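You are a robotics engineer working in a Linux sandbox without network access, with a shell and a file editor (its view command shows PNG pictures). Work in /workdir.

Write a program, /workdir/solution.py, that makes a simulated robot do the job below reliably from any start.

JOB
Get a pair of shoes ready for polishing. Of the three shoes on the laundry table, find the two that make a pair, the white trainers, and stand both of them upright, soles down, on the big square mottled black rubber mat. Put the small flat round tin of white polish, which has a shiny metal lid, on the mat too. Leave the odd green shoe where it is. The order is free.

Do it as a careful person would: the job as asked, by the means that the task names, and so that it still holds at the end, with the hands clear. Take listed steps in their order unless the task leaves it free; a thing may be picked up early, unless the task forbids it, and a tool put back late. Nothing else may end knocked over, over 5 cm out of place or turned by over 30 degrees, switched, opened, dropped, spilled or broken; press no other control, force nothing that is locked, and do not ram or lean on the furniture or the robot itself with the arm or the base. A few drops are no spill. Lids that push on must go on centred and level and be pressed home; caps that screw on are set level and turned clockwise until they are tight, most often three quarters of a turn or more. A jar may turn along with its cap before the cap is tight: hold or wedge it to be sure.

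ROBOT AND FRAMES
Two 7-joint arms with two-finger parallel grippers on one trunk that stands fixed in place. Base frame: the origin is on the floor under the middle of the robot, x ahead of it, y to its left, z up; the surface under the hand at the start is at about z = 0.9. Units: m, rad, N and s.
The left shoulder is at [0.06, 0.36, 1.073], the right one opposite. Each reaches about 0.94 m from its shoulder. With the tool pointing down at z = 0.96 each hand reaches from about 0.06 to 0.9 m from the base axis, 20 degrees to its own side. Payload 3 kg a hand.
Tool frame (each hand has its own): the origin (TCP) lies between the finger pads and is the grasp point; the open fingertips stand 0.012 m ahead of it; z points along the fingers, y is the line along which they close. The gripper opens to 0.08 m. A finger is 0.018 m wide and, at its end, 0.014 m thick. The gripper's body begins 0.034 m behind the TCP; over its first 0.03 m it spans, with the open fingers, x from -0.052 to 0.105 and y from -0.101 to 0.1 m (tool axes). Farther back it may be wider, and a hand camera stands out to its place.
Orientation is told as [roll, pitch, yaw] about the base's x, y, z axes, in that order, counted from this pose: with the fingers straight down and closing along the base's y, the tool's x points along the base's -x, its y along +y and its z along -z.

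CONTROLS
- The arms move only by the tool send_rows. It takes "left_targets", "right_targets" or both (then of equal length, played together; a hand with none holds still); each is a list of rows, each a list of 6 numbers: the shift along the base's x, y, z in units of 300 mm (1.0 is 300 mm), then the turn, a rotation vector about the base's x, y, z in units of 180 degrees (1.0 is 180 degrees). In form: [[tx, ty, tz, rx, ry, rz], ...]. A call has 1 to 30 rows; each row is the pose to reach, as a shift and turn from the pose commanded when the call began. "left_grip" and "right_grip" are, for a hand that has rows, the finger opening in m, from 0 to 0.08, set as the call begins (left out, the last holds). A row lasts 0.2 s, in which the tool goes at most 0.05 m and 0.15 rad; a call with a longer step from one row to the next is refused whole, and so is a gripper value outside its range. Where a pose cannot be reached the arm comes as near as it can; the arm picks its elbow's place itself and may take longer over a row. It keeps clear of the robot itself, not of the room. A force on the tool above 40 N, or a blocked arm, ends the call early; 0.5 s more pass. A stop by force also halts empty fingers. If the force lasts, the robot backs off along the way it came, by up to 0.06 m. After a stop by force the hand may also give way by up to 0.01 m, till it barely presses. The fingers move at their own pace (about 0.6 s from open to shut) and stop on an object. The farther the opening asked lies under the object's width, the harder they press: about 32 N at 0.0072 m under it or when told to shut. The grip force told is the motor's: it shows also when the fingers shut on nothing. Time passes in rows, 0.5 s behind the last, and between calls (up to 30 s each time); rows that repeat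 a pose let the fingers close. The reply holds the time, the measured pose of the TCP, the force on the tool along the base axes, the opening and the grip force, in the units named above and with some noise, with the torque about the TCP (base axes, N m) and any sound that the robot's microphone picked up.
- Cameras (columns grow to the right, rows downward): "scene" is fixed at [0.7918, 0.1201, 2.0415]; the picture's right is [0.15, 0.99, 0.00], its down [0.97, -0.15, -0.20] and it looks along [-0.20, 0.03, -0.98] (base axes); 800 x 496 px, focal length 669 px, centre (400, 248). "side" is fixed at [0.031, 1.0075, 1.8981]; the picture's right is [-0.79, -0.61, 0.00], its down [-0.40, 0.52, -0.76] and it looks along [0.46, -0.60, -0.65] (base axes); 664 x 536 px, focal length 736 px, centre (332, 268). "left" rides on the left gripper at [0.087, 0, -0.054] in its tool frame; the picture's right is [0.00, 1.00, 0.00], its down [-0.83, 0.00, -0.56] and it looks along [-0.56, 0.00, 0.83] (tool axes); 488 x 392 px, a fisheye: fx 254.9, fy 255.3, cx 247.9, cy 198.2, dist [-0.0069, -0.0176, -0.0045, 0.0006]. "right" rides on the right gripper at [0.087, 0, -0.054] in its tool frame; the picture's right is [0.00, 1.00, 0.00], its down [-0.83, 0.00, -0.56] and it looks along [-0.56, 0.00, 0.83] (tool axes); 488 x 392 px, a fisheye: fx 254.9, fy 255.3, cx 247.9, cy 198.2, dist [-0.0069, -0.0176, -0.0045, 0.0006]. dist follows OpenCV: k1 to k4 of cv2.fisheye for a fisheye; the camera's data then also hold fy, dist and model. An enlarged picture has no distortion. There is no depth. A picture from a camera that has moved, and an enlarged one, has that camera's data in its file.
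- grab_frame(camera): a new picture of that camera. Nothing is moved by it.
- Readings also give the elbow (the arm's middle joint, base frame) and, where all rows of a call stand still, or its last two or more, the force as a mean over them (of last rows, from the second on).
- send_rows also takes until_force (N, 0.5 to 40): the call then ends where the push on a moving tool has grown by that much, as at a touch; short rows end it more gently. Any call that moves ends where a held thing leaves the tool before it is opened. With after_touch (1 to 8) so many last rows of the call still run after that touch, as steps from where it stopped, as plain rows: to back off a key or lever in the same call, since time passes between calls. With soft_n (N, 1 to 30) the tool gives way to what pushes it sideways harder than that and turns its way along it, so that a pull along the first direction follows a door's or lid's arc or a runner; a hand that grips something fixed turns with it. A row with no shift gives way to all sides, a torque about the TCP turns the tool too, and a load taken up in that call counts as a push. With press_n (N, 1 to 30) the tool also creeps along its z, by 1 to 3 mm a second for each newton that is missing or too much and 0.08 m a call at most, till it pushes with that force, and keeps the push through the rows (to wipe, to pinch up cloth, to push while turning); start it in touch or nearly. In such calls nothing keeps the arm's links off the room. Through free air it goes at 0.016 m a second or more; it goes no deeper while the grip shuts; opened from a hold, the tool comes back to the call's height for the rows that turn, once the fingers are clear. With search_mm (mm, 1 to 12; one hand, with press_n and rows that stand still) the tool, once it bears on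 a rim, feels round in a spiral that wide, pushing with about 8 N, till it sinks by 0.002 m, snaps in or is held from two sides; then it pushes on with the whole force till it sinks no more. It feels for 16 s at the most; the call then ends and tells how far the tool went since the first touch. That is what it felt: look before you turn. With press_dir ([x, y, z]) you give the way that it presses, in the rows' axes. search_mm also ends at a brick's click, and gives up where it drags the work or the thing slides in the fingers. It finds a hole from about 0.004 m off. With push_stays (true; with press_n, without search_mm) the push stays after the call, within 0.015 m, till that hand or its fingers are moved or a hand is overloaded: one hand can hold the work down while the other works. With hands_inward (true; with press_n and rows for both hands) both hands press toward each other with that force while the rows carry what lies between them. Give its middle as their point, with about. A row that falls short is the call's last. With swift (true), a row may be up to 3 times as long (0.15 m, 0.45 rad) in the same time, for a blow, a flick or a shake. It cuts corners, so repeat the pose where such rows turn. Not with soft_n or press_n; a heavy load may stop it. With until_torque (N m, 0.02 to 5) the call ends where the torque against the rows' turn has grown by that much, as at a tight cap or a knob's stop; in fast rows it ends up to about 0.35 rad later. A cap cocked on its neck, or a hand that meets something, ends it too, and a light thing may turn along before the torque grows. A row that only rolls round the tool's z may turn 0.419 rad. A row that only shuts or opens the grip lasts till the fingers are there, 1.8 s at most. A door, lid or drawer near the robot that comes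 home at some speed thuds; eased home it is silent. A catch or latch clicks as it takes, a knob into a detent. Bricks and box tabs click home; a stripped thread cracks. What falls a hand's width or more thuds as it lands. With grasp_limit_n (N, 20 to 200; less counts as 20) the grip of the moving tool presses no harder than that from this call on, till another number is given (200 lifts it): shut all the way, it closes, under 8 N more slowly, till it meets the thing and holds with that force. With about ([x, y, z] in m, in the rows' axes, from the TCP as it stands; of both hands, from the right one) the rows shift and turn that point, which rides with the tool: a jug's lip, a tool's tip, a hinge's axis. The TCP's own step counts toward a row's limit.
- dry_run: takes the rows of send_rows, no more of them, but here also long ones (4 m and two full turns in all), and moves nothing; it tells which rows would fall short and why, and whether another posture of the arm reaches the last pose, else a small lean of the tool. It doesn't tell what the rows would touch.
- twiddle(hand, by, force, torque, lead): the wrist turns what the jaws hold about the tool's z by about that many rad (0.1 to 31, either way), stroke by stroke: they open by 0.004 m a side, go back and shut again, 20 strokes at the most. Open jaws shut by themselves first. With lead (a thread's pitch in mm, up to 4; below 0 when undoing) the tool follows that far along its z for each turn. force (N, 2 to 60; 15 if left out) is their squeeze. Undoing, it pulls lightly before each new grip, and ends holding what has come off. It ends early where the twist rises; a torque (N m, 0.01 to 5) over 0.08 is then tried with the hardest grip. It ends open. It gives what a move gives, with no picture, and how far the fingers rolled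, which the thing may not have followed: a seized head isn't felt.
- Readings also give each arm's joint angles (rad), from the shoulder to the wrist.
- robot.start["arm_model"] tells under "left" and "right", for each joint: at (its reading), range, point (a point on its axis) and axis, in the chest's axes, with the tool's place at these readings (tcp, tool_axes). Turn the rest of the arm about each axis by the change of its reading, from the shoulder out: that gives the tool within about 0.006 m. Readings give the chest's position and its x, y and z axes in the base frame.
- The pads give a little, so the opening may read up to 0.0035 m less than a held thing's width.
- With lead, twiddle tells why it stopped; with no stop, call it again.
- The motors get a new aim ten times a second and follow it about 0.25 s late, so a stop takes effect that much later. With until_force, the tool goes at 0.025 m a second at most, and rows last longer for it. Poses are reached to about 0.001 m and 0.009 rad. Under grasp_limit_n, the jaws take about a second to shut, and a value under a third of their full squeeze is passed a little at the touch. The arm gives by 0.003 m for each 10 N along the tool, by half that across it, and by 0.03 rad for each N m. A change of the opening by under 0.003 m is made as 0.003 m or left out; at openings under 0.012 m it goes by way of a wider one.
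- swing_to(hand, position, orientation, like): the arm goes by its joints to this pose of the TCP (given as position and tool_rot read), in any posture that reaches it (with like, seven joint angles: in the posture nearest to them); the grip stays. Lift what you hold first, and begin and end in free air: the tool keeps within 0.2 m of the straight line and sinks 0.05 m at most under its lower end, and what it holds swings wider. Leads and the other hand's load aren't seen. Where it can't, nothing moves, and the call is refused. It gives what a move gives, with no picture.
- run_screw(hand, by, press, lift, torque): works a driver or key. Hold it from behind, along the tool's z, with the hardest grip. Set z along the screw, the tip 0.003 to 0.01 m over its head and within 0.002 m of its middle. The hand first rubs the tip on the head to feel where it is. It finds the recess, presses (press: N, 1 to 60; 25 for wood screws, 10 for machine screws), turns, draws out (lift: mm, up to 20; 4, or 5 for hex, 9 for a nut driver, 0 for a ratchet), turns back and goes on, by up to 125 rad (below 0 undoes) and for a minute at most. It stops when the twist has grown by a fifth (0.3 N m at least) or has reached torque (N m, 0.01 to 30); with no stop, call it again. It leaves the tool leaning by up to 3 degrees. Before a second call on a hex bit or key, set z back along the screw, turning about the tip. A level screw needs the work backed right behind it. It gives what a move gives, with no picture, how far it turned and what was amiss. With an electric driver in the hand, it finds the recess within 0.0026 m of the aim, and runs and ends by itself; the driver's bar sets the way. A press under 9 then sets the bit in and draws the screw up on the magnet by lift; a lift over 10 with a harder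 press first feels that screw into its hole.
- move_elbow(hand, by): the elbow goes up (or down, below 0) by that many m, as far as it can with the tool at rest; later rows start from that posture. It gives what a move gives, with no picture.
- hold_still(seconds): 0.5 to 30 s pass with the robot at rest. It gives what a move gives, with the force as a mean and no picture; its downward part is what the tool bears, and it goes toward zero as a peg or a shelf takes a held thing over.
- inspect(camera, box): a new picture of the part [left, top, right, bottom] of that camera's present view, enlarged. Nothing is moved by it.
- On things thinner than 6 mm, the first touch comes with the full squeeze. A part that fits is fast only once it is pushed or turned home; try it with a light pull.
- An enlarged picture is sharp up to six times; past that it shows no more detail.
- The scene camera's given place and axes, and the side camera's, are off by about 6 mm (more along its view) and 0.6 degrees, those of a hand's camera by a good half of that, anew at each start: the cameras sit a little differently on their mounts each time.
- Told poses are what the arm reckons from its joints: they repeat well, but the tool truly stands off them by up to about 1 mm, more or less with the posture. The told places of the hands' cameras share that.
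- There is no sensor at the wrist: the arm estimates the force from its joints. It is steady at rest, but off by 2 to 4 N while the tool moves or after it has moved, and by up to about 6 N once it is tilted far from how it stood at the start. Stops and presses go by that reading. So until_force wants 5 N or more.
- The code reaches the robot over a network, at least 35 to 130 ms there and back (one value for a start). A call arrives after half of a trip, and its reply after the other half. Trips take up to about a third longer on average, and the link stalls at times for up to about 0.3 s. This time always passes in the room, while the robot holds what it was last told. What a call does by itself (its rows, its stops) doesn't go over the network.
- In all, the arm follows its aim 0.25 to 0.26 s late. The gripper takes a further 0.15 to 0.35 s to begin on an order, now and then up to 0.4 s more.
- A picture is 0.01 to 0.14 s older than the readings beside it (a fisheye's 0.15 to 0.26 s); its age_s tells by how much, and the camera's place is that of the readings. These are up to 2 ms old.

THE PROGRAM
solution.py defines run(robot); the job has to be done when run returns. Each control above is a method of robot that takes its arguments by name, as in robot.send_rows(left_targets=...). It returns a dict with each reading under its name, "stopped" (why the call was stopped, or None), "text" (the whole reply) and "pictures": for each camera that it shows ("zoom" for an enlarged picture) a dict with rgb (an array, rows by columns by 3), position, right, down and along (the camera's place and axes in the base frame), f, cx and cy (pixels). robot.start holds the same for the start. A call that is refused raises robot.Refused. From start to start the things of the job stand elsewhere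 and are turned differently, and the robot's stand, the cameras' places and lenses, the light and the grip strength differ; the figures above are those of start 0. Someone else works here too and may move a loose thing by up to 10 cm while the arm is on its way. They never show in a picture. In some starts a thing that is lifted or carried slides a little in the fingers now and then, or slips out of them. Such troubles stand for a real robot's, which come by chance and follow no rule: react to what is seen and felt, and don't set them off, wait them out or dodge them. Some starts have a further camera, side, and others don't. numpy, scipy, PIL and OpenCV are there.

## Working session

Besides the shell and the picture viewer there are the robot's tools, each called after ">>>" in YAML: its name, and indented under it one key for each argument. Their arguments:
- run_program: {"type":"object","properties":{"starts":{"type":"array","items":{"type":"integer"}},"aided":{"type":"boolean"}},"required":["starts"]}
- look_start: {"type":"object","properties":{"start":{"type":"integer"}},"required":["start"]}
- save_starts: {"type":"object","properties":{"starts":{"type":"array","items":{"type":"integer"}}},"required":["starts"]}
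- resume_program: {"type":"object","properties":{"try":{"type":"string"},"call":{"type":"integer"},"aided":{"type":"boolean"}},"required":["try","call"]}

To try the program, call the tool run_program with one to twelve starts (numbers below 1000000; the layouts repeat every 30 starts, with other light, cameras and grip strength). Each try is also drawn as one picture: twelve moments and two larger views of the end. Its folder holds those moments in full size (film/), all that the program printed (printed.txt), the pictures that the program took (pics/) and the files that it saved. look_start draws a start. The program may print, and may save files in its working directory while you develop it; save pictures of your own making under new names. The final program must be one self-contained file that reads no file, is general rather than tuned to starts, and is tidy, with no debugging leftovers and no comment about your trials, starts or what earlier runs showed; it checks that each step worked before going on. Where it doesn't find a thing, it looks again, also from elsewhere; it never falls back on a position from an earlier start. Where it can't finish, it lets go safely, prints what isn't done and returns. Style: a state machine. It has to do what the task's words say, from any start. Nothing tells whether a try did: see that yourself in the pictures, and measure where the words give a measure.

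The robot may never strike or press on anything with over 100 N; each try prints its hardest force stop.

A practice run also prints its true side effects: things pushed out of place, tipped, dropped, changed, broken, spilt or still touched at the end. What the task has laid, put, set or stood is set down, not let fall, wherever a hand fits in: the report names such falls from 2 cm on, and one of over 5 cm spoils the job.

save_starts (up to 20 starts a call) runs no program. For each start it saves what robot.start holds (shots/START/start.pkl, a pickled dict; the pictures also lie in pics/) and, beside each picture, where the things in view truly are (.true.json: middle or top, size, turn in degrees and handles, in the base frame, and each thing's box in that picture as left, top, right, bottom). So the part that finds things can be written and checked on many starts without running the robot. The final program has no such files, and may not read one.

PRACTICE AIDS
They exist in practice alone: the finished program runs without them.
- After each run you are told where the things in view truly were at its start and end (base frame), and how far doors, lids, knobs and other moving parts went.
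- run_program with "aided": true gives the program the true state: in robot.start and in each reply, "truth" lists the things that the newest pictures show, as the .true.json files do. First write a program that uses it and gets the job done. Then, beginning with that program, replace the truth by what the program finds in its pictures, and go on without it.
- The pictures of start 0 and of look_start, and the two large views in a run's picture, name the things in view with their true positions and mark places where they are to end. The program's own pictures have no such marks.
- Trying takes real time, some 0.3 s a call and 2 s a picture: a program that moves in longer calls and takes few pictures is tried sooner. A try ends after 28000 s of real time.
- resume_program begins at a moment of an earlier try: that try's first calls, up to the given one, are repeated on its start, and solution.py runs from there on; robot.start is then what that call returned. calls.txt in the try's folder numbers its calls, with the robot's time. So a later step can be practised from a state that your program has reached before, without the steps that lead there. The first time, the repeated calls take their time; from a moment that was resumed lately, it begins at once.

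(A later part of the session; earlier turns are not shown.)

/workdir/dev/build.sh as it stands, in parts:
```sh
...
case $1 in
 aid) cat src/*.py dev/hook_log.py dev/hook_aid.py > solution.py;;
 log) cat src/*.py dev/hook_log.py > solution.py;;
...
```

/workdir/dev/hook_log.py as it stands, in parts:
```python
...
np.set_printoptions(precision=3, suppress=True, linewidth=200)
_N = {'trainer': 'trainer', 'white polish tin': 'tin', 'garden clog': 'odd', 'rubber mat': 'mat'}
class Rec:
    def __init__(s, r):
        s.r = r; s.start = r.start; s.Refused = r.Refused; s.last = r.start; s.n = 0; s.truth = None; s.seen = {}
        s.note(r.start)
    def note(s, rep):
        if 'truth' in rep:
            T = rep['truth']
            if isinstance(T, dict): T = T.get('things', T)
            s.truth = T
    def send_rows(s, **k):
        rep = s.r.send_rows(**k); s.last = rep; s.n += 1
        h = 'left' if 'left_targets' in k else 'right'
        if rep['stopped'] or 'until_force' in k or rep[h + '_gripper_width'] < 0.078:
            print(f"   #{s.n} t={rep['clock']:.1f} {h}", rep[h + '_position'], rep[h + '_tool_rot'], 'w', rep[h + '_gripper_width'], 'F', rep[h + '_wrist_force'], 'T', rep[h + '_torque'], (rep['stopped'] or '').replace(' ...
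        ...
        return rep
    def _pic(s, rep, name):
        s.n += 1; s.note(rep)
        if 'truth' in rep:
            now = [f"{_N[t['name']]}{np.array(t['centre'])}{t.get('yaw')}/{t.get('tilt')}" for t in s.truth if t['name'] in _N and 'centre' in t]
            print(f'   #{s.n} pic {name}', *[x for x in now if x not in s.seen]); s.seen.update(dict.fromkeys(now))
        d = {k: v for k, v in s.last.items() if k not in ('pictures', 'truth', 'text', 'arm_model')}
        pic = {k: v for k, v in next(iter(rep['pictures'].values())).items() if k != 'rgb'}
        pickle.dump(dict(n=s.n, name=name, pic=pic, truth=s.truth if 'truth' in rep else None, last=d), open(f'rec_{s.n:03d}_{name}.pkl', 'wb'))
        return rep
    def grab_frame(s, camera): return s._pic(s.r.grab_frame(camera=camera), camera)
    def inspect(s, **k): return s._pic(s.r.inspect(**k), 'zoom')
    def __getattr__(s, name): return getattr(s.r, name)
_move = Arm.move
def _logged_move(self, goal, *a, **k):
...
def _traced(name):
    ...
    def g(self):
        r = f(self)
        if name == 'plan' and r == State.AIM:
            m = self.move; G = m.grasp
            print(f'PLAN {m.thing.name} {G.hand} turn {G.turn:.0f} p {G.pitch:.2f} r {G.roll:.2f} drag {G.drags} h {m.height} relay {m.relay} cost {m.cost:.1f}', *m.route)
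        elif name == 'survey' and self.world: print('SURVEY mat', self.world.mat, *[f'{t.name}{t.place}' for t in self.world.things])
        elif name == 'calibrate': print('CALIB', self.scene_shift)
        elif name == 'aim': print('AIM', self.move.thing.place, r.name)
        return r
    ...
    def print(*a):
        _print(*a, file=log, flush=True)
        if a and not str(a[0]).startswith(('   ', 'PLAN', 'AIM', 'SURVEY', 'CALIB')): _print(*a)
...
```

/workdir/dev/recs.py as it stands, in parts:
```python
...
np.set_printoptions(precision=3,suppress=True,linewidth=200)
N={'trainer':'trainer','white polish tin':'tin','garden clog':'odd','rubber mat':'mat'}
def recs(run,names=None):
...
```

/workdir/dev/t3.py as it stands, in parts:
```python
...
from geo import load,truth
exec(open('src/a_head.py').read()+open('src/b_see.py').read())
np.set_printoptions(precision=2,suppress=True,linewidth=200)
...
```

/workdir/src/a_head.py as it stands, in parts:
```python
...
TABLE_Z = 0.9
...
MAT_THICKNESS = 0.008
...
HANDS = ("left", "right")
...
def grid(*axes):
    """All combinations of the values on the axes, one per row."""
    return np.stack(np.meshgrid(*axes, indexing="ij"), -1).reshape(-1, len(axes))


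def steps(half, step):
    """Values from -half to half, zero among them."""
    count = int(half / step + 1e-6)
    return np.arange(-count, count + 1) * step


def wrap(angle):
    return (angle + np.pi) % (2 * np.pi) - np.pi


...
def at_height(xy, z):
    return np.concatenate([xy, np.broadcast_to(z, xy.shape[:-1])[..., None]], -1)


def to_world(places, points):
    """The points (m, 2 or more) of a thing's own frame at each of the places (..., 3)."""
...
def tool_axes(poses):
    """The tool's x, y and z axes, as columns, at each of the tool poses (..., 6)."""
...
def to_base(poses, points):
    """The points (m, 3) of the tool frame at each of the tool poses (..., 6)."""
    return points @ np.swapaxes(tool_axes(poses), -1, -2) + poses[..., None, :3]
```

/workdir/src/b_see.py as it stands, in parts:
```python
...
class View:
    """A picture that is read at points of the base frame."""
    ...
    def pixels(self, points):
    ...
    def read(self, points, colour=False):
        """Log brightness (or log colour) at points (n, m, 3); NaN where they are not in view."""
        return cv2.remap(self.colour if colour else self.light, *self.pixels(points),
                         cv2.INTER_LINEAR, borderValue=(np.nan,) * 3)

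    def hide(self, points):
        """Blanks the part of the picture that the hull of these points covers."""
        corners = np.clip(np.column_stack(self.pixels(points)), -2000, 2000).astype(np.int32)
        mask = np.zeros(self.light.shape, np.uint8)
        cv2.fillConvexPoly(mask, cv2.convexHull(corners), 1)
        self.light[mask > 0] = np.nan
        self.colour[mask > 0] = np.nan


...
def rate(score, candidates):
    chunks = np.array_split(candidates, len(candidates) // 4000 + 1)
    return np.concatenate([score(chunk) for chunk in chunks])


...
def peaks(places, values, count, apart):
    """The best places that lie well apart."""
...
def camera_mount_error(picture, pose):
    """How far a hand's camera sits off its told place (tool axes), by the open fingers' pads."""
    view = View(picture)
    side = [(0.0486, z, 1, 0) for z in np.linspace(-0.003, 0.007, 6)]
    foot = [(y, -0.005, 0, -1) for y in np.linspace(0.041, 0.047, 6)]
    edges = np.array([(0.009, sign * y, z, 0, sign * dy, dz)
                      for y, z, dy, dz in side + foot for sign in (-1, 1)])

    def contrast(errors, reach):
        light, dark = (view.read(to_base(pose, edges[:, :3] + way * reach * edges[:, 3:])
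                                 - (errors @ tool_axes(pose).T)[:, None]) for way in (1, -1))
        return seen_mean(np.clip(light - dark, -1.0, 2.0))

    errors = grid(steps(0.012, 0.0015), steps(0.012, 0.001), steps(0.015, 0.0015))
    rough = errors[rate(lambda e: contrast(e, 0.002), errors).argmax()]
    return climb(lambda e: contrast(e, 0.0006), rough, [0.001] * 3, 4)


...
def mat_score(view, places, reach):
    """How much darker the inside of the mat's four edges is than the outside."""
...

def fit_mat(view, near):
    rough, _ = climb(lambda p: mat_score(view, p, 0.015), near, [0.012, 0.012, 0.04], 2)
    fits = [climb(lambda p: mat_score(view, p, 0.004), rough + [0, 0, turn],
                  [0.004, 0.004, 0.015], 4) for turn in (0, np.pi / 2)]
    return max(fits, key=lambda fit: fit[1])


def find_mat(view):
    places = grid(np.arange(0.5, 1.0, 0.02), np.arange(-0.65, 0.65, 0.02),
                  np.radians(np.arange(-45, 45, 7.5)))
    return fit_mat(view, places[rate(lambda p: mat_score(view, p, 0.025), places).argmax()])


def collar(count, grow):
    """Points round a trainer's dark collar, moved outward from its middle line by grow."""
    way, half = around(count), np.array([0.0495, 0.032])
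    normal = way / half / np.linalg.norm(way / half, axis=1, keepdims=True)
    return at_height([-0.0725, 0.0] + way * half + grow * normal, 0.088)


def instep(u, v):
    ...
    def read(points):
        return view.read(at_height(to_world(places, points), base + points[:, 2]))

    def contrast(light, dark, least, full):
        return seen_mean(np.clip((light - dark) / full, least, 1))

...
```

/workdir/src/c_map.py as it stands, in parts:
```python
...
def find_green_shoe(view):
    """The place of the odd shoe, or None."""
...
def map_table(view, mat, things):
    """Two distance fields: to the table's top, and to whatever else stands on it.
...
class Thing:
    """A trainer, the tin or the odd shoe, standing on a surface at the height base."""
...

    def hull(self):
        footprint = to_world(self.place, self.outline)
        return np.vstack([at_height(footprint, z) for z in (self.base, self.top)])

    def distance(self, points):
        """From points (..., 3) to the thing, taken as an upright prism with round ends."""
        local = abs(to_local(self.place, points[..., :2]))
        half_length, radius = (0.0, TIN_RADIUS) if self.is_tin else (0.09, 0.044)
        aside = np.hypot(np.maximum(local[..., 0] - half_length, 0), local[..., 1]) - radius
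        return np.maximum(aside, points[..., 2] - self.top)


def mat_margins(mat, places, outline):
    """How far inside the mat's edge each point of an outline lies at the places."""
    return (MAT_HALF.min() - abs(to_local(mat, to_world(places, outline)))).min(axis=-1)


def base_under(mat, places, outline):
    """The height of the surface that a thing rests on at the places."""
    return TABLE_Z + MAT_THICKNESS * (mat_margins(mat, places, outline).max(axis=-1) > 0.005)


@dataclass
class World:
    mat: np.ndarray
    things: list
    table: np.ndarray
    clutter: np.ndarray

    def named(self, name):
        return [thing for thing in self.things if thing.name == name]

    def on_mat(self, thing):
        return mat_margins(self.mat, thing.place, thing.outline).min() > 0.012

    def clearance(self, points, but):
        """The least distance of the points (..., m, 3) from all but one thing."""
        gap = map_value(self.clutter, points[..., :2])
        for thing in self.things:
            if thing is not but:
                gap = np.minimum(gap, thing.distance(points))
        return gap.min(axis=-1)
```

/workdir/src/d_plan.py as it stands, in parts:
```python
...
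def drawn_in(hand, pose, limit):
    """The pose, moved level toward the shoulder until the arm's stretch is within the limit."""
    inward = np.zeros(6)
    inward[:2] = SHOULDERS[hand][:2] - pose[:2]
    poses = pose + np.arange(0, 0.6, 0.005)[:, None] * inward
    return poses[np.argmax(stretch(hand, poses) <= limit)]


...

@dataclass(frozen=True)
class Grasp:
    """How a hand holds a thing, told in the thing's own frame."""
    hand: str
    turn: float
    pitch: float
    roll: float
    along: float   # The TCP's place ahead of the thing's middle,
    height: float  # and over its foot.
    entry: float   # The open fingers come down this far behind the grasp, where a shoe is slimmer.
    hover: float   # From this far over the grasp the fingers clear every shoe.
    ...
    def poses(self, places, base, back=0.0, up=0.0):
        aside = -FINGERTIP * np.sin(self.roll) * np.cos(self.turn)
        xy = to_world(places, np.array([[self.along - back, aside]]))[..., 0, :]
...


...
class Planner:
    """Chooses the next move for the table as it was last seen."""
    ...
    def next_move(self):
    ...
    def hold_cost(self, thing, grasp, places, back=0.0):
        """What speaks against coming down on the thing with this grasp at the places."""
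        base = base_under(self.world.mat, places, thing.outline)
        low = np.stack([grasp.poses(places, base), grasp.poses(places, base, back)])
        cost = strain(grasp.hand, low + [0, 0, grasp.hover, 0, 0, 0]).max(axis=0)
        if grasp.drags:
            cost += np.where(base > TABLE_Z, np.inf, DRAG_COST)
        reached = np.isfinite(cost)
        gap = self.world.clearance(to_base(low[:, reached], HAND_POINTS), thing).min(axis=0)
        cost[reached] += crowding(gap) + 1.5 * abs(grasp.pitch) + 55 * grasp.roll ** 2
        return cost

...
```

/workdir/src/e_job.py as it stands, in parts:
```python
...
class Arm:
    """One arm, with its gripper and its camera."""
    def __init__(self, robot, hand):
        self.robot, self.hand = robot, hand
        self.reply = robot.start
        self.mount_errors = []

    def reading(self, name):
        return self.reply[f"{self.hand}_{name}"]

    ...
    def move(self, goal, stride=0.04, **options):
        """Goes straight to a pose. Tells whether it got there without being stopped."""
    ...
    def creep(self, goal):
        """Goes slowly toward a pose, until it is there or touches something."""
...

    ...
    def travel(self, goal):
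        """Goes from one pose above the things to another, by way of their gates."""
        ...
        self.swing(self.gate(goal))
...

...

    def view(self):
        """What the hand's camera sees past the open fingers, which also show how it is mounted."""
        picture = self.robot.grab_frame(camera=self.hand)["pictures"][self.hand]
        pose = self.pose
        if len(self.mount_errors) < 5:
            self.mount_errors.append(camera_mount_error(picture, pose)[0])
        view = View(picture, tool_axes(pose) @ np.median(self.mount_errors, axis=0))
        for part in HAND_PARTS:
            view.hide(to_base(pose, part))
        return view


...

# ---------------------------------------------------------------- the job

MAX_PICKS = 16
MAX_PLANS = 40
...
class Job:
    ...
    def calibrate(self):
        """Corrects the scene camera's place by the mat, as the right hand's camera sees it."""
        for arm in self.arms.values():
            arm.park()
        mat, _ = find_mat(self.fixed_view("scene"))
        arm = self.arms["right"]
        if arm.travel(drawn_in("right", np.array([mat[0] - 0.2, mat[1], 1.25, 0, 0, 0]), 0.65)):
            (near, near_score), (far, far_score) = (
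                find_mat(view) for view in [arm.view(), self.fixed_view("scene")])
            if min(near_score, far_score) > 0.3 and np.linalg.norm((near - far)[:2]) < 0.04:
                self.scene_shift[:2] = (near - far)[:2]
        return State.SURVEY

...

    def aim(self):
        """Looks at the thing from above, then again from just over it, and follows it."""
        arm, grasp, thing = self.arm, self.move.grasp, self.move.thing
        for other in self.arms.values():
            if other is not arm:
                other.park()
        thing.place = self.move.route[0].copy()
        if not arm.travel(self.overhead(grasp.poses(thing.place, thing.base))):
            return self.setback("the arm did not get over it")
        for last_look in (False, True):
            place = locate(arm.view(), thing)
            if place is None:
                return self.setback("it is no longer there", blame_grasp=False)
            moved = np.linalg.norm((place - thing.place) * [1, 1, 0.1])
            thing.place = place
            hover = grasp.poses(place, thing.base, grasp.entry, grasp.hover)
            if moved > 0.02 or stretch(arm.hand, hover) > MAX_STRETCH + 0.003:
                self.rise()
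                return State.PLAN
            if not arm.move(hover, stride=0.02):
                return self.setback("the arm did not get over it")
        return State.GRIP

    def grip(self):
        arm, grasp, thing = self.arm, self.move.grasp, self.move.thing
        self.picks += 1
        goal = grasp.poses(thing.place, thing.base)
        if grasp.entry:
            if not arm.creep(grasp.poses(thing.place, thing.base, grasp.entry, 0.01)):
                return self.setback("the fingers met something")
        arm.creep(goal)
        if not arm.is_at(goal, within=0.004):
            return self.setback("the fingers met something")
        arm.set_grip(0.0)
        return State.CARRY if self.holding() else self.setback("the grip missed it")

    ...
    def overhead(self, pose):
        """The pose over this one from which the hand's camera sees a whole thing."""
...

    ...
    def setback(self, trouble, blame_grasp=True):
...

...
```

```bash
cd /workdir && export OMP_NUM_THREADS=1 && grep -h '^PLAN' runs/0{07,08,09,10}*/log.txt | awk '{print $2,$13}' | sort | uniq -c; python3 - <<'E'
s=open('src/b_see.py').read()
s=s.replace("np.clip(np.column_stack(self.pixels(points)), -2000, 2000)","np.clip(np.column_stack(self.pixels(points)), -20000, 20000)")
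s=s.replace("    return climb(lambda e: contrast(e, 0.0006), rough, [0.001] * 3, 4)\n","    return climb(lambda e: contrast(e, 0.0006), rough, [0.001] * 3, 4)\n")
open('src/b_see.py','w').write(s)

s=open('src/c_map.py').read()
s=s.replace('''    def hull(self):
        footprint = to_world(self.place, self.outline)
        return np.vstack([at_height(footprint, z) for z in (self.base, self.top)])
''','''    def hull(self, margin=0.0):
        outline = self.outline * (1 + margin / np.linalg.norm(self.outline, axis=1, keepdims=True))
        return np.vstack([at_height(to_world(self.place, outline), z) for z in (self.base, self.top)])
''')
s=s.replace('''        return np.maximum(aside, points[..., 2] - self.top)

''','''        return np.maximum(aside, points[..., 2] - self.top)

    def overlaps(self, other):
        core = at_height(to_world(other.place, 0.5 * other.outline), TABLE_Z)
        return self.distance(core).min() < 0


def candidates(view, name):
    """The places, likeliest first, where the view may show a trainer or the tin."""
    score, stride, least = FINDERS[name]
    headings = np.arange(0, 2 * np.pi, 2 * stride[2]) if stride[2] else [0.0]
    places = grid(np.arange(0.44, 1.06, 1.8 * stride[0]), np.arange(-0.66, 0.76, 1.8 * stride[1]), headings)
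    values = rate(lambda p: score(view, p, TABLE_Z + MAT_THICKNESS / 2, False), places)
    return peaks(places, values - 0.6 * least, 6, 0.05)


def locate(view, thing):
    """The exact place of a thing near where it is expected, or None if it is not there."""
    score, stride, least = FINDERS[thing.name]
    offsets = grid(*[steps(half, step) if step else [0.0] for half, step in zip((0.04, 0.04, 0.32), stride)])
    values = rate(lambda p: score(view, p, thing.base, False), thing.place + offsets)
    rough = offsets[np.argmax(values - 3 * np.linalg.norm(offsets[:, :2], axis=1))]
    place, value = climb(lambda p: score(view, p, thing.base, True), thing.place + rough, stride / 2, 4)
    return place if value > least else None


# For each kind: its score, the stride of a search and the least score that tells it is there.
FINDERS = {"trainer": (trainer_score, np.array([0.004, 0.004, 0.08]), 0.75),
           "tin": (tin_score, np.array([0.0017, 0.0017, 0.0]), 0.58)}

''')
s=s.replace('''    """The height of the surface that a thing rests on at the places."""
    return TABLE_Z + MAT_THICKNESS * (mat_margins(mat, places, outline).max(axis=-1) > 0.005)
''','''    """The mean height of what a thing rests on at the places."""
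    on_mat = mat_margins(mat, places, outline) > 0.005
    return TABLE_Z + MAT_THICKNESS * np.mean([on_mat.any(axis=-1), on_mat.all(axis=-1)], axis=0)
''')
s=s.replace('''    def clearance(self, points, but):''','''    def grip_base(self, thing, places):
        """The height that a grasp counts from. Beside the tin the fingertips must clear the mat."""
        if not thing.is_tin:
            return base_under(self.mat, places, thing.outline)
        return TABLE_Z + MAT_THICKNESS * (mat_margins(self.mat, places, thing.outline).max(axis=-1) > -0.03)

    def clearance(self, points, but):''')
open('src/c_map.py','w').write(s)

s=open('src/d_plan.py').read()
s=s.replace("base = base_under(self.world.mat, places, thing.outline)\n        low","base = self.world.grip_base(thing, places)\n        low")
open('src/d_plan.py','w').write(s)

s=open('src/e_job.py').read()
s=s.replace('''        self.mount_errors = []

    def reading''','''
    def reading''')
i=s.index('    def view(self):\n        """What the hand'); j=s.index('# ---------------------------------------------------------------- the job')
s=s[:i]+'''    def settle(self):
        self.reply = self.robot.hold_still(seconds=0.5)


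# ---------------------------------------------------------------- the cameras

# Tool frame: convex pieces of the gripper's body, and the open fingers.
HAND_PARTS = [grid([-0.03, 0.026], [y, y + 0.02], [-0.034]) for y in np.arange(-0.1, 0.09, 0.02)]
HAND_PARTS += [grid([-0.011, 0.011], [sign * 0.038, sign * 0.062], [-0.034, 0.014]) for sign in (-1, 1)]


class Camera:
    """A camera that sits off its told place by error."""

    def __init__(self, robot, name):
        self.robot, self.name = robot, name
        self.error = np.zeros(3)

    def corrected(self, picture):
        return View(picture, self.error)

    def view(self):
        return self.corrected(self.robot.grab_frame(camera=self.name)["pictures"][self.name])

    def enlarged(self, view, thing):
        """A new and sharper view of the part of this view that is round the thing."""
        corners = np.column_stack(view.pixels(thing.hull(margin=0.04)))
        size = np.array(view.light.shape[::-1])
        low = np.clip(corners.min(axis=0), 0, size - 40)
        high = np.clip(corners.max(axis=0), low + 40, size)
        reply = self.robot.inspect(camera=self.name, box=[int(edge) for edge in (*low, *high)])
        return self.corrected(reply["pictures"]["zoom"])


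class HandCamera(Camera):
    """A camera that looks past the open fingers. Its error is told in the tool's axes."""

    def __init__(self, arm):
        super().__init__(arm.robot, arm.hand)
        self.arm = arm
        self.certainty = -np.inf
        self.calibrate(arm.robot.start["pictures"][arm.hand])

    def calibrate(self, picture):
        error, certainty = camera_mount_error(picture, self.arm.pose)
        if certainty > self.certainty:
            self.error, self.certainty = error, certainty

    def corrected(self, picture):
        view = View(picture, tool_axes(self.arm.pose) @ self.error)
        for part in HAND_PARTS:
            view.hide(to_base(self.arm.pose, part))
        return view

    def view(self):
        self.arm.settle()
        picture = self.robot.grab_frame(camera=self.name)["pictures"][self.name]
        if self.certainty < 0.8:
            self.calibrate(picture)
        return self.corrected(picture)


'''+s[j:]

i=s.index('MAX_PICKS = 16'); j=s.index('    def aim(self):')
s=s[:i]+'''WANTED = {"trainer": 2, "odd shoe": 1, "tin": 1}
MAX_PICKS = 18
MAX_PLANS = 40
MAX_IDLE_PLANS = 2

# From these poses the hands' cameras overlook the table.
LOOKOUTS = (("right", (0.56, -0.28, 1.25, 0, 0, 0)), ("left", (0.56, 0.4, 1.25, 0, 0, 0)),
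            ("left", (0.56, 0.12, 1.25, 0, 0, 0)), ("left", (0.62, 0.55, 1.2, 0, -0.2, 0)),
            ("right", (0.56, -0.05, 1.25, 0, 0, 0)), ("right", (0.6, -0.45, 1.25, 0, -0.2, 0)))


class State(Enum):
    CALIBRATE = auto()
    SURVEY = auto()
    SEARCH = auto()
    PLAN = auto()
    AIM = auto()
    GRIP = auto()
    CARRY = auto()
    SET_DOWN = auto()
    LET_GO = auto()
    FINISH = auto()


# Where to go on when the robot refuses a call; from any other state the job is given up.
AFTER_REFUSAL = {State.AIM: State.LET_GO, State.GRIP: State.LET_GO, State.CARRY: State.SET_DOWN,
                 State.SET_DOWN: State.LET_GO, State.FINISH: None}


class Job:
    """The state machine. Each state is a method that returns the next state."""

    def __init__(self, robot):
        self.robot = robot
        self.arms = {hand: Arm(robot, hand) for hand in HANDS}
        self.cameras = {hand: HandCamera(arm) for hand, arm in self.arms.items()}
        self.scene = Camera(robot, "scene")
        self.overview = None
        self.world = World()
        self.move = None
        self.lookouts = []
        self.failed_grasps = []
        self.plans = self.idle_plans = self.picks = self.relays = 0

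    @property
    def arm(self):
        return self.arms[self.move.grasp.hand]

    def run(self):
        state = State.CALIBRATE
        while state is not None:
            try:
                state = getattr(self, state.name.lower())()
            except self.robot.Refused as refusal:
                print(f"A call was refused: {refusal}")
                state = AFTER_REFUSAL.get(state, State.FINISH)

    def park(self, but=None):
        for hand in HANDS:
            if hand != but:
                self.arms[hand].park()

    def look_from(self, hand, pose):
        self.park(but=hand)
        self.arms[hand].travel(drawn_in(hand, np.array(pose, float), 0.66))
        return self.cameras[hand].view()

    def calibrate(self):
        """Finds the mat, and by it the error of the scene camera against a hand's camera."""
        self.park()
        far = find_mat(self.scene.view())
        over_mat = () if far is None else (("right", (far[0] - 0.1, far[1], 1.25, 0, 0, 0)),)
        for lookout in over_mat + LOOKOUTS:
            near = find_mat(self.look_from(*lookout))
            if near is not None:
                if far is not None and np.linalg.norm((near - far)[:2]) < 0.05:
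                    self.scene.error[:2] = (near - far)[:2]
                self.world.mat = near
                return State.SURVEY
        self.world.mat = far
        return State.FINISH if far is None else State.SURVEY

    def survey(self):
        """Looks at the whole table, with the arms out of the way."""
        self.park()
        self.overview = self.scene.view()
        mat = find_mat(self.overview)
        if mat is not None:
            self.world.mat = mat
        self.world.things = []
        self.collect(self.scene, self.overview)
        self.lookouts = list(LOOKOUTS)
        return State.SEARCH

    def search(self):
        """Looks with the hands' cameras for what is still missing, then maps the table."""
        if self.lookouts and any(map(self.lacks, WANTED)):
            hand, pose = self.lookouts.pop(0)
            self.collect(self.cameras[hand], self.look_from(hand, pose))
            return State.SEARCH
        self.world.table, self.world.clutter = map_table(self.overview, self.world.mat, self.world.things)
        return State.PLAN

    def lacks(self, name):
        return len(self.world.named(name)) < WANTED[name]

    def collect(self, camera, view):
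        """Adds those of the missing things that the view suggests and an enlarged view confirms."""
        world = self.world
        if self.lacks("odd shoe") and (place := find_green_shoe(view)) is not None:
            world.things.append(Thing("odd shoe", place))
        for name in filter(self.lacks, FINDERS):
            for place in candidates(view, name):
                thing = Thing(name, place)
                if self.lacks(name) and world.has_room_for(thing):
                    thing.base = base_under(world.mat, place, thing.outline)
                    thing.place = locate(camera.enlarged(view, thing), thing)
                    if thing.place is not None and world.has_room_for(thing):
                        world.things.append(thing)

    def undone(self):
        """The names of the things that were not seen on the mat."""
        names = ["trainer", "trainer", "tin"]
        for thing in self.world.things:
            if thing.name in names and self.world.on_mat(thing):
                names.remove(thing.name)
        return names

    def plan(self):
        self.plans += 1
        if not self.undone() or self.picks >= MAX_PICKS or self.plans > MAX_PLANS:
            return State.FINISH
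        self.move = Planner(self.world, self.failed_grasps, self.relays).next_move()
        if self.move:
            return State.AIM
        self.idle_plans += 1
        return State.SURVEY if self.idle_plans <= MAX_IDLE_PLANS else State.FINISH

'''+s[j:]
s=s.replace('''        for other in self.arms.values():
            if other is not arm:
                other.park()
        thing.place = self.move.route[0].copy()
        if not arm.travel(self.overhead(grasp.poses(thing.place, thing.base))):''','''        self.park(but=arm.hand)
        thing.place = self.move.route[0].copy()
        if not arm.travel(self.overhead(self.grip_pose())):''')
s=s.replace('''        for last_look in (False, True):
            place = locate(arm.view(), thing)''','''        for _ in range(2):
            place = locate(self.cameras[arm.hand].view(), thing)''')
s=s.replace("hover = grasp.poses(place, thing.base, grasp.entry, grasp.hover)","hover = self.grip_pose(grasp.entry, grasp.hover)")
s=s.replace('''        arm, grasp, thing = self.arm, self.move.grasp, self.move.thing
        self.picks += 1
        goal = grasp.poses(thing.place, thing.base)
        if grasp.entry:
            if not arm.creep(grasp.poses(thing.place, thing.base, grasp.entry, 0.01)):
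                return self.setback("the fingers met something")
''','''        arm, entry, goal = self.arm, self.move.grasp.entry, self.grip_pose()
        self.picks += 1
        if entry and not arm.creep(self.grip_pose(entry, 0.01)):
            return self.setback("the fingers met something")
''')
s=s.replace('''    def grip(self):
''','''    def grip_pose(self, back=0.0, up=0.0):
        thing = self.move.thing
        return self.move.grasp.poses(thing.place, self.world.grip_base(thing, thing.place), back, up)

    def grip(self):
''')
s=s.replace('''        for arm in self.arms.values():
            arm.park()
        undone = self.undone()
        print("Not on the mat: " + ", ".join(undone) if undone else "Both trainers and the tin are on the mat.")
        return None''','''        undone = ", ".join(self.undone())
        print(f"Not seen on the mat: {undone}." if undone else "Both trainers and the tin are on the mat.")
        self.park()
        return None''')
open('src/e_job.py','w').write(s)

s=open('src/c_map.py').read()
s=s.replace('''@dataclass
class World:
    mat: np.ndarray
    things: list
    table: np.ndarray
    clutter: np.ndarray

    def named(self, name):
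        return [thing for thing in self.things if thing.name == name]
''','''class World:
    """The mat's place, the things, and the two distance fields of map_table."""

    def __init__(self):
        self.mat = self.table = self.clutter = None
        self.things = []

    def named(self, name):
        return [thing for thing in self.things if thing.name == name]

    def has_room_for(self, thing):
        return not any(other.overlaps(thing) for other in self.things)
''')
open('src/c_map.py','w').write(s)

s=open('src/b_see.py').read()
i=s.index('def fit_mat('); j=s.index('def collar(')
s=s[:i]+'''def find_mat(view):
    """The mat's place, with the heading nearest to straight ahead, or None."""
    places = grid(np.arange(0.5, 1.0, 0.02), np.arange(-0.65, 0.65, 0.02),
                  np.radians(np.arange(-45, 45, 7.5)))
    rough = places[rate(lambda p: mat_score(view, p, 0.025), places).argmax()]
    rough, _ = climb(lambda p: mat_score(view, p, 0.015), rough, [0.012, 0.012, 0.04], 2)
    fits = [climb(lambda p: mat_score(view, p, 0.004), rough + [0, 0, turn], [0.004, 0.004, 0.015], 4)
            for turn in (0, np.pi / 2)]
    place, value = max(fits, key=lambda fit: fit[1])
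    return np.array([*place[:2], wrap(4 * place[2]) / 4]) if value > 0.35 else None


'''+s[j:]
open('src/b_see.py','w').write(s)

s=open('dev/hook_log.py').read()
s=s.replace("'garden clog': 'odd'","'garden clog': 'odd shoe'")
s=s.replace("""        elif name == 'survey' and self.world: print('SURVEY mat', self.world.mat, *[f'{t.name}{t.place}' for t in self.world.things])
        elif name == 'calibrate': print('CALIB', self.scene_shift)
        elif name == 'aim': print('AIM', self.move.thing.place, r.name)""","""        elif name == 'search' and r == State.PLAN: print('SURVEY mat', self.world.mat, _err('mat', self.world.mat), *[f'{t.name}{t.place}{_err(t.name, t.place)}' for t in self.world.things])
        elif name == 'search': print('SURVEY LOOKOUT', len(self.lookouts), [t.name for t in self.world.things])
        elif name == 'calibrate': print('CALIB', self.scene.error, {h: (c.error, round(c.certainty, 2)) for h, c in self.cameras.items()})
        elif name == 'aim': print('AIM', self.move.thing.place, _err(self.move.thing.name, self.move.thing.place), r.name)
        elif name == 'plan' and self.undone(): print('PLAN NONE', r.name)""")
s=s.replace("""    def _pic(s, rep, name):""","""    def hold_still(s, **k):
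        s.last = s.r.hold_still(**k); s.n += 1; return s.last
    def _pic(s, rep, name):""")
s=s.replace("""            s.truth = T
""","""            s.truth = T
            for n in _N:
                now = [t for t in T if t['name'] == n and 'size' in t]
                if now: s.known[_N[n]] = now + [t for t in s.known.get(_N[n], []) if all(np.hypot(*np.subtract(t['centre'], q['centre'])[:2]) > 0.05 for q in now)][:3]
""").replace("s.seen = {}","s.seen = {}; s.known = {}")
s=s.replace("""_move = Arm.move""","""def _err(name, p):
    T = REC.known.get(name)
    if not T: return ''
    t = min(T, key=lambda t: np.hypot(*(p[:2] - t['centre'][:2]))); e = (p[:2] - t['centre'][:2]) * 1e3
    k = {'trainer': 1, 'odd shoe': 2, 'mat': 4, 'tin': 360}[name]
    return f"<{e[0]:.0f},{e[1]:.0f},{np.degrees(wrap(k * (p[2] - np.radians(t['yaw']))) / k):.0f}>"
_climb = climb
def climb(*a):
    global _LAST
    _LAST = _climb(*a); return _LAST
_locate = locate
def locate(view, thing):
    p = _locate(view, thing)
    print(f"   locate {thing.name} f{view.picture['f']:.0f} {_LAST[0]} {_LAST[1]:.2f} {_err(thing.name, _LAST[0])}", 'REJECT' if p is None else '')
    return p
_move = Arm.move""")
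open('dev/hook_log.py','w').write(s)
E
sed -i "s/'garden clog':'odd'/'garden clog':'odd shoe'/" dev/recs.py; dev/build.sh log && python3 -c "import solution" && python3 --version
```

```text
     27 tin 0.04
      1 trainer 0.0
     62 trainer 0.04
Python 3.13.15grep: runs/007*/log.txt: No such file or directory
```

>>> run_program:
  starts: [5,3,12]
  aided: true

```text
start 5: the program ran to its end; ended at 155 s after 86 calls; force stops 0; side effects: none; picture: runs/011_start5/film.png
truly, at the start (base frame, m): white polish tin middle [0.742, 0.48, 0.912], turned 42.0 degrees; rubber mat middle [0.69, -0.275, 0.904], turned 0.0 degrees; trainer middle [0.57, 0.135, 0.945], turned 90.0 degrees; trainer middle [0.793, 0.105, 0.945], turned 1.0 degrees; garden clog middle [0.809, 0.338, 0.945], turned 178.0 degrees; detergent cup middle [0.998, 0.355, 0.943], turned 0.0 degrees; spray bottle trigger middle [1.038, 0.237, 1.125], turned to -0.0 degrees (shut 0.0, open 20.0); spray bottle middle [1.038, 0.2, 1.035], turned -90.0 degrees
truly, at the end (base frame, m): white polish tin middle [0.594, -0.144, 0.92], turned 42.0 degrees; rubber mat middle [0.69, -0.275, 0.904], turned 0.0 degrees; trainer middle [0.69, -0.405, 0.953], turned 0.0 degrees; trainer middle [0.693, -0.273, 0.953], turned 0.0 degrees; garden clog middle [0.809, 0.338, 0.945], turned 178.0 degrees; kitchen scale tare button middle [0.552, -0.705, 0.919], slid to -0.0 (shut 0.0, open 0.002); kitchen scale middle [0.638, -0.65, 0.909], turned -90.0 degrees
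truly, parts that move: spray bottle trigger turns from 0 (shut) to 20 (open) degrees: -0 at the start, -0 to -0 on the way, -0 at the end; kitchen scale tare button slides from 0 (shut) to 2 (open) mm: -0 at the start, -0 to -0 on the way, -0 at the end
Both trainers and the tin are on the mat.

start 3: the program ran to its end; ended at 147 s after 83 calls; force stops 0; side effects: none; picture: runs/011_start3/film.png
truly, at the start (base frame, m): white polish tin middle [0.542, 0.601, 0.912], turned 131.0 degrees; rubber mat middle [0.683, -0.192, 0.904], turned -164.0 degrees; trainer middle [0.574, 0.259, 0.945], turned 99.0 degrees; trainer middle [0.842, 0.24, 0.945], turned -5.0 degrees; garden clog middle [0.823, 0.529, 0.945], turned 162.0 degrees
truly, at the end (base frame, m): white polish tin middle [0.55, -0.091, 0.92], turned 134.0 degrees; rubber mat middle [0.683, -0.192, 0.904], turned -164.0 degrees; trainer middle [0.72, -0.311, 0.953], turned 17.0 degrees; trainer middle [0.663, -0.192, 0.953], turned 18.0 degrees; garden clog middle [0.823, 0.529, 0.945], turned 162.0 degrees; kitchen scale tare button middle [0.552, -0.655, 0.919], slid to -0.0 (shut 0.0, open 0.002); kitchen scale middle [0.638, -0.6, 0.909], turned -90.0 degrees
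truly, parts that move: kitchen scale tare button slides from 0 (shut) to 2 (open) mm: -0 at the start, -0 to -0 on the way, -0 at the end; iron heat dial turns from 0 (shut) to 270 (open) degrees: 0 at the start, 0 to 0 on the way, 0 at the end; spray bottle trigger turns from 0 (shut) to 20 (open) degrees: -0 at the start, -0 to -0 on the way, -0 at the end; tumble dryer start button slides from 0 (shut) to 2 (open) mm: -0 at the start, -0 to -0 on the way, -0 at the end; tumble dryer power button slides from 0 (shut) to 2 (open) mm: -0 at the start, -0 to -0 on the way, -0 at the end
Both trainers and the tin are on the mat.

start 12: the program ran to its end; ended at 211 s after 124 calls; force stops 0; side effects: none; picture: runs/011_start12/film.png
truly, at the start (base frame, m): white polish tin middle [0.602, 0.404, 0.912], turned -108.0 degrees; rubber mat middle [0.695, -0.262, 0.904], turned 5.0 degrees; trainer middle [0.562, 0.173, 0.945], turned -110.0 degrees; trainer middle [0.801, 0.353, 0.945], turned -144.0 degrees; garden clog middle [0.644, 0.56, 0.945], turned -175.0 degrees
truly, at the end (base frame, m): white polish tin middle [0.577, -0.136, 0.92], turned 147.0 degrees; rubber mat middle [0.695, -0.262, 0.904], turned 5.0 degrees; trainer middle [0.699, -0.389, 0.953], turned -176.0 degrees; trainer middle [0.689, -0.26, 0.953], turned -175.0 degrees; garden clog middle [0.644, 0.56, 0.945], turned -175.0 degrees; kitchen scale tare button middle [0.552, -0.705, 0.919], slid to -0.0 (shut 0.0, open 0.002); kitchen scale middle [0.638, -0.65, 0.909], turned -90.0 degrees
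truly, parts that move: kitchen scale tare button slides from 0 (shut) to 2 (open) mm: -0 at the start, -0 to -0 on the way, -0 at the end; iron heat dial turns from 0 (shut) to 270 (open) degrees: 0 at the start, 0 to 0 on the way, 0 at the end
trainer: it is no longer there
trainer: it slipped out of the fingers
Both trainers and the tin are on the mat.
```

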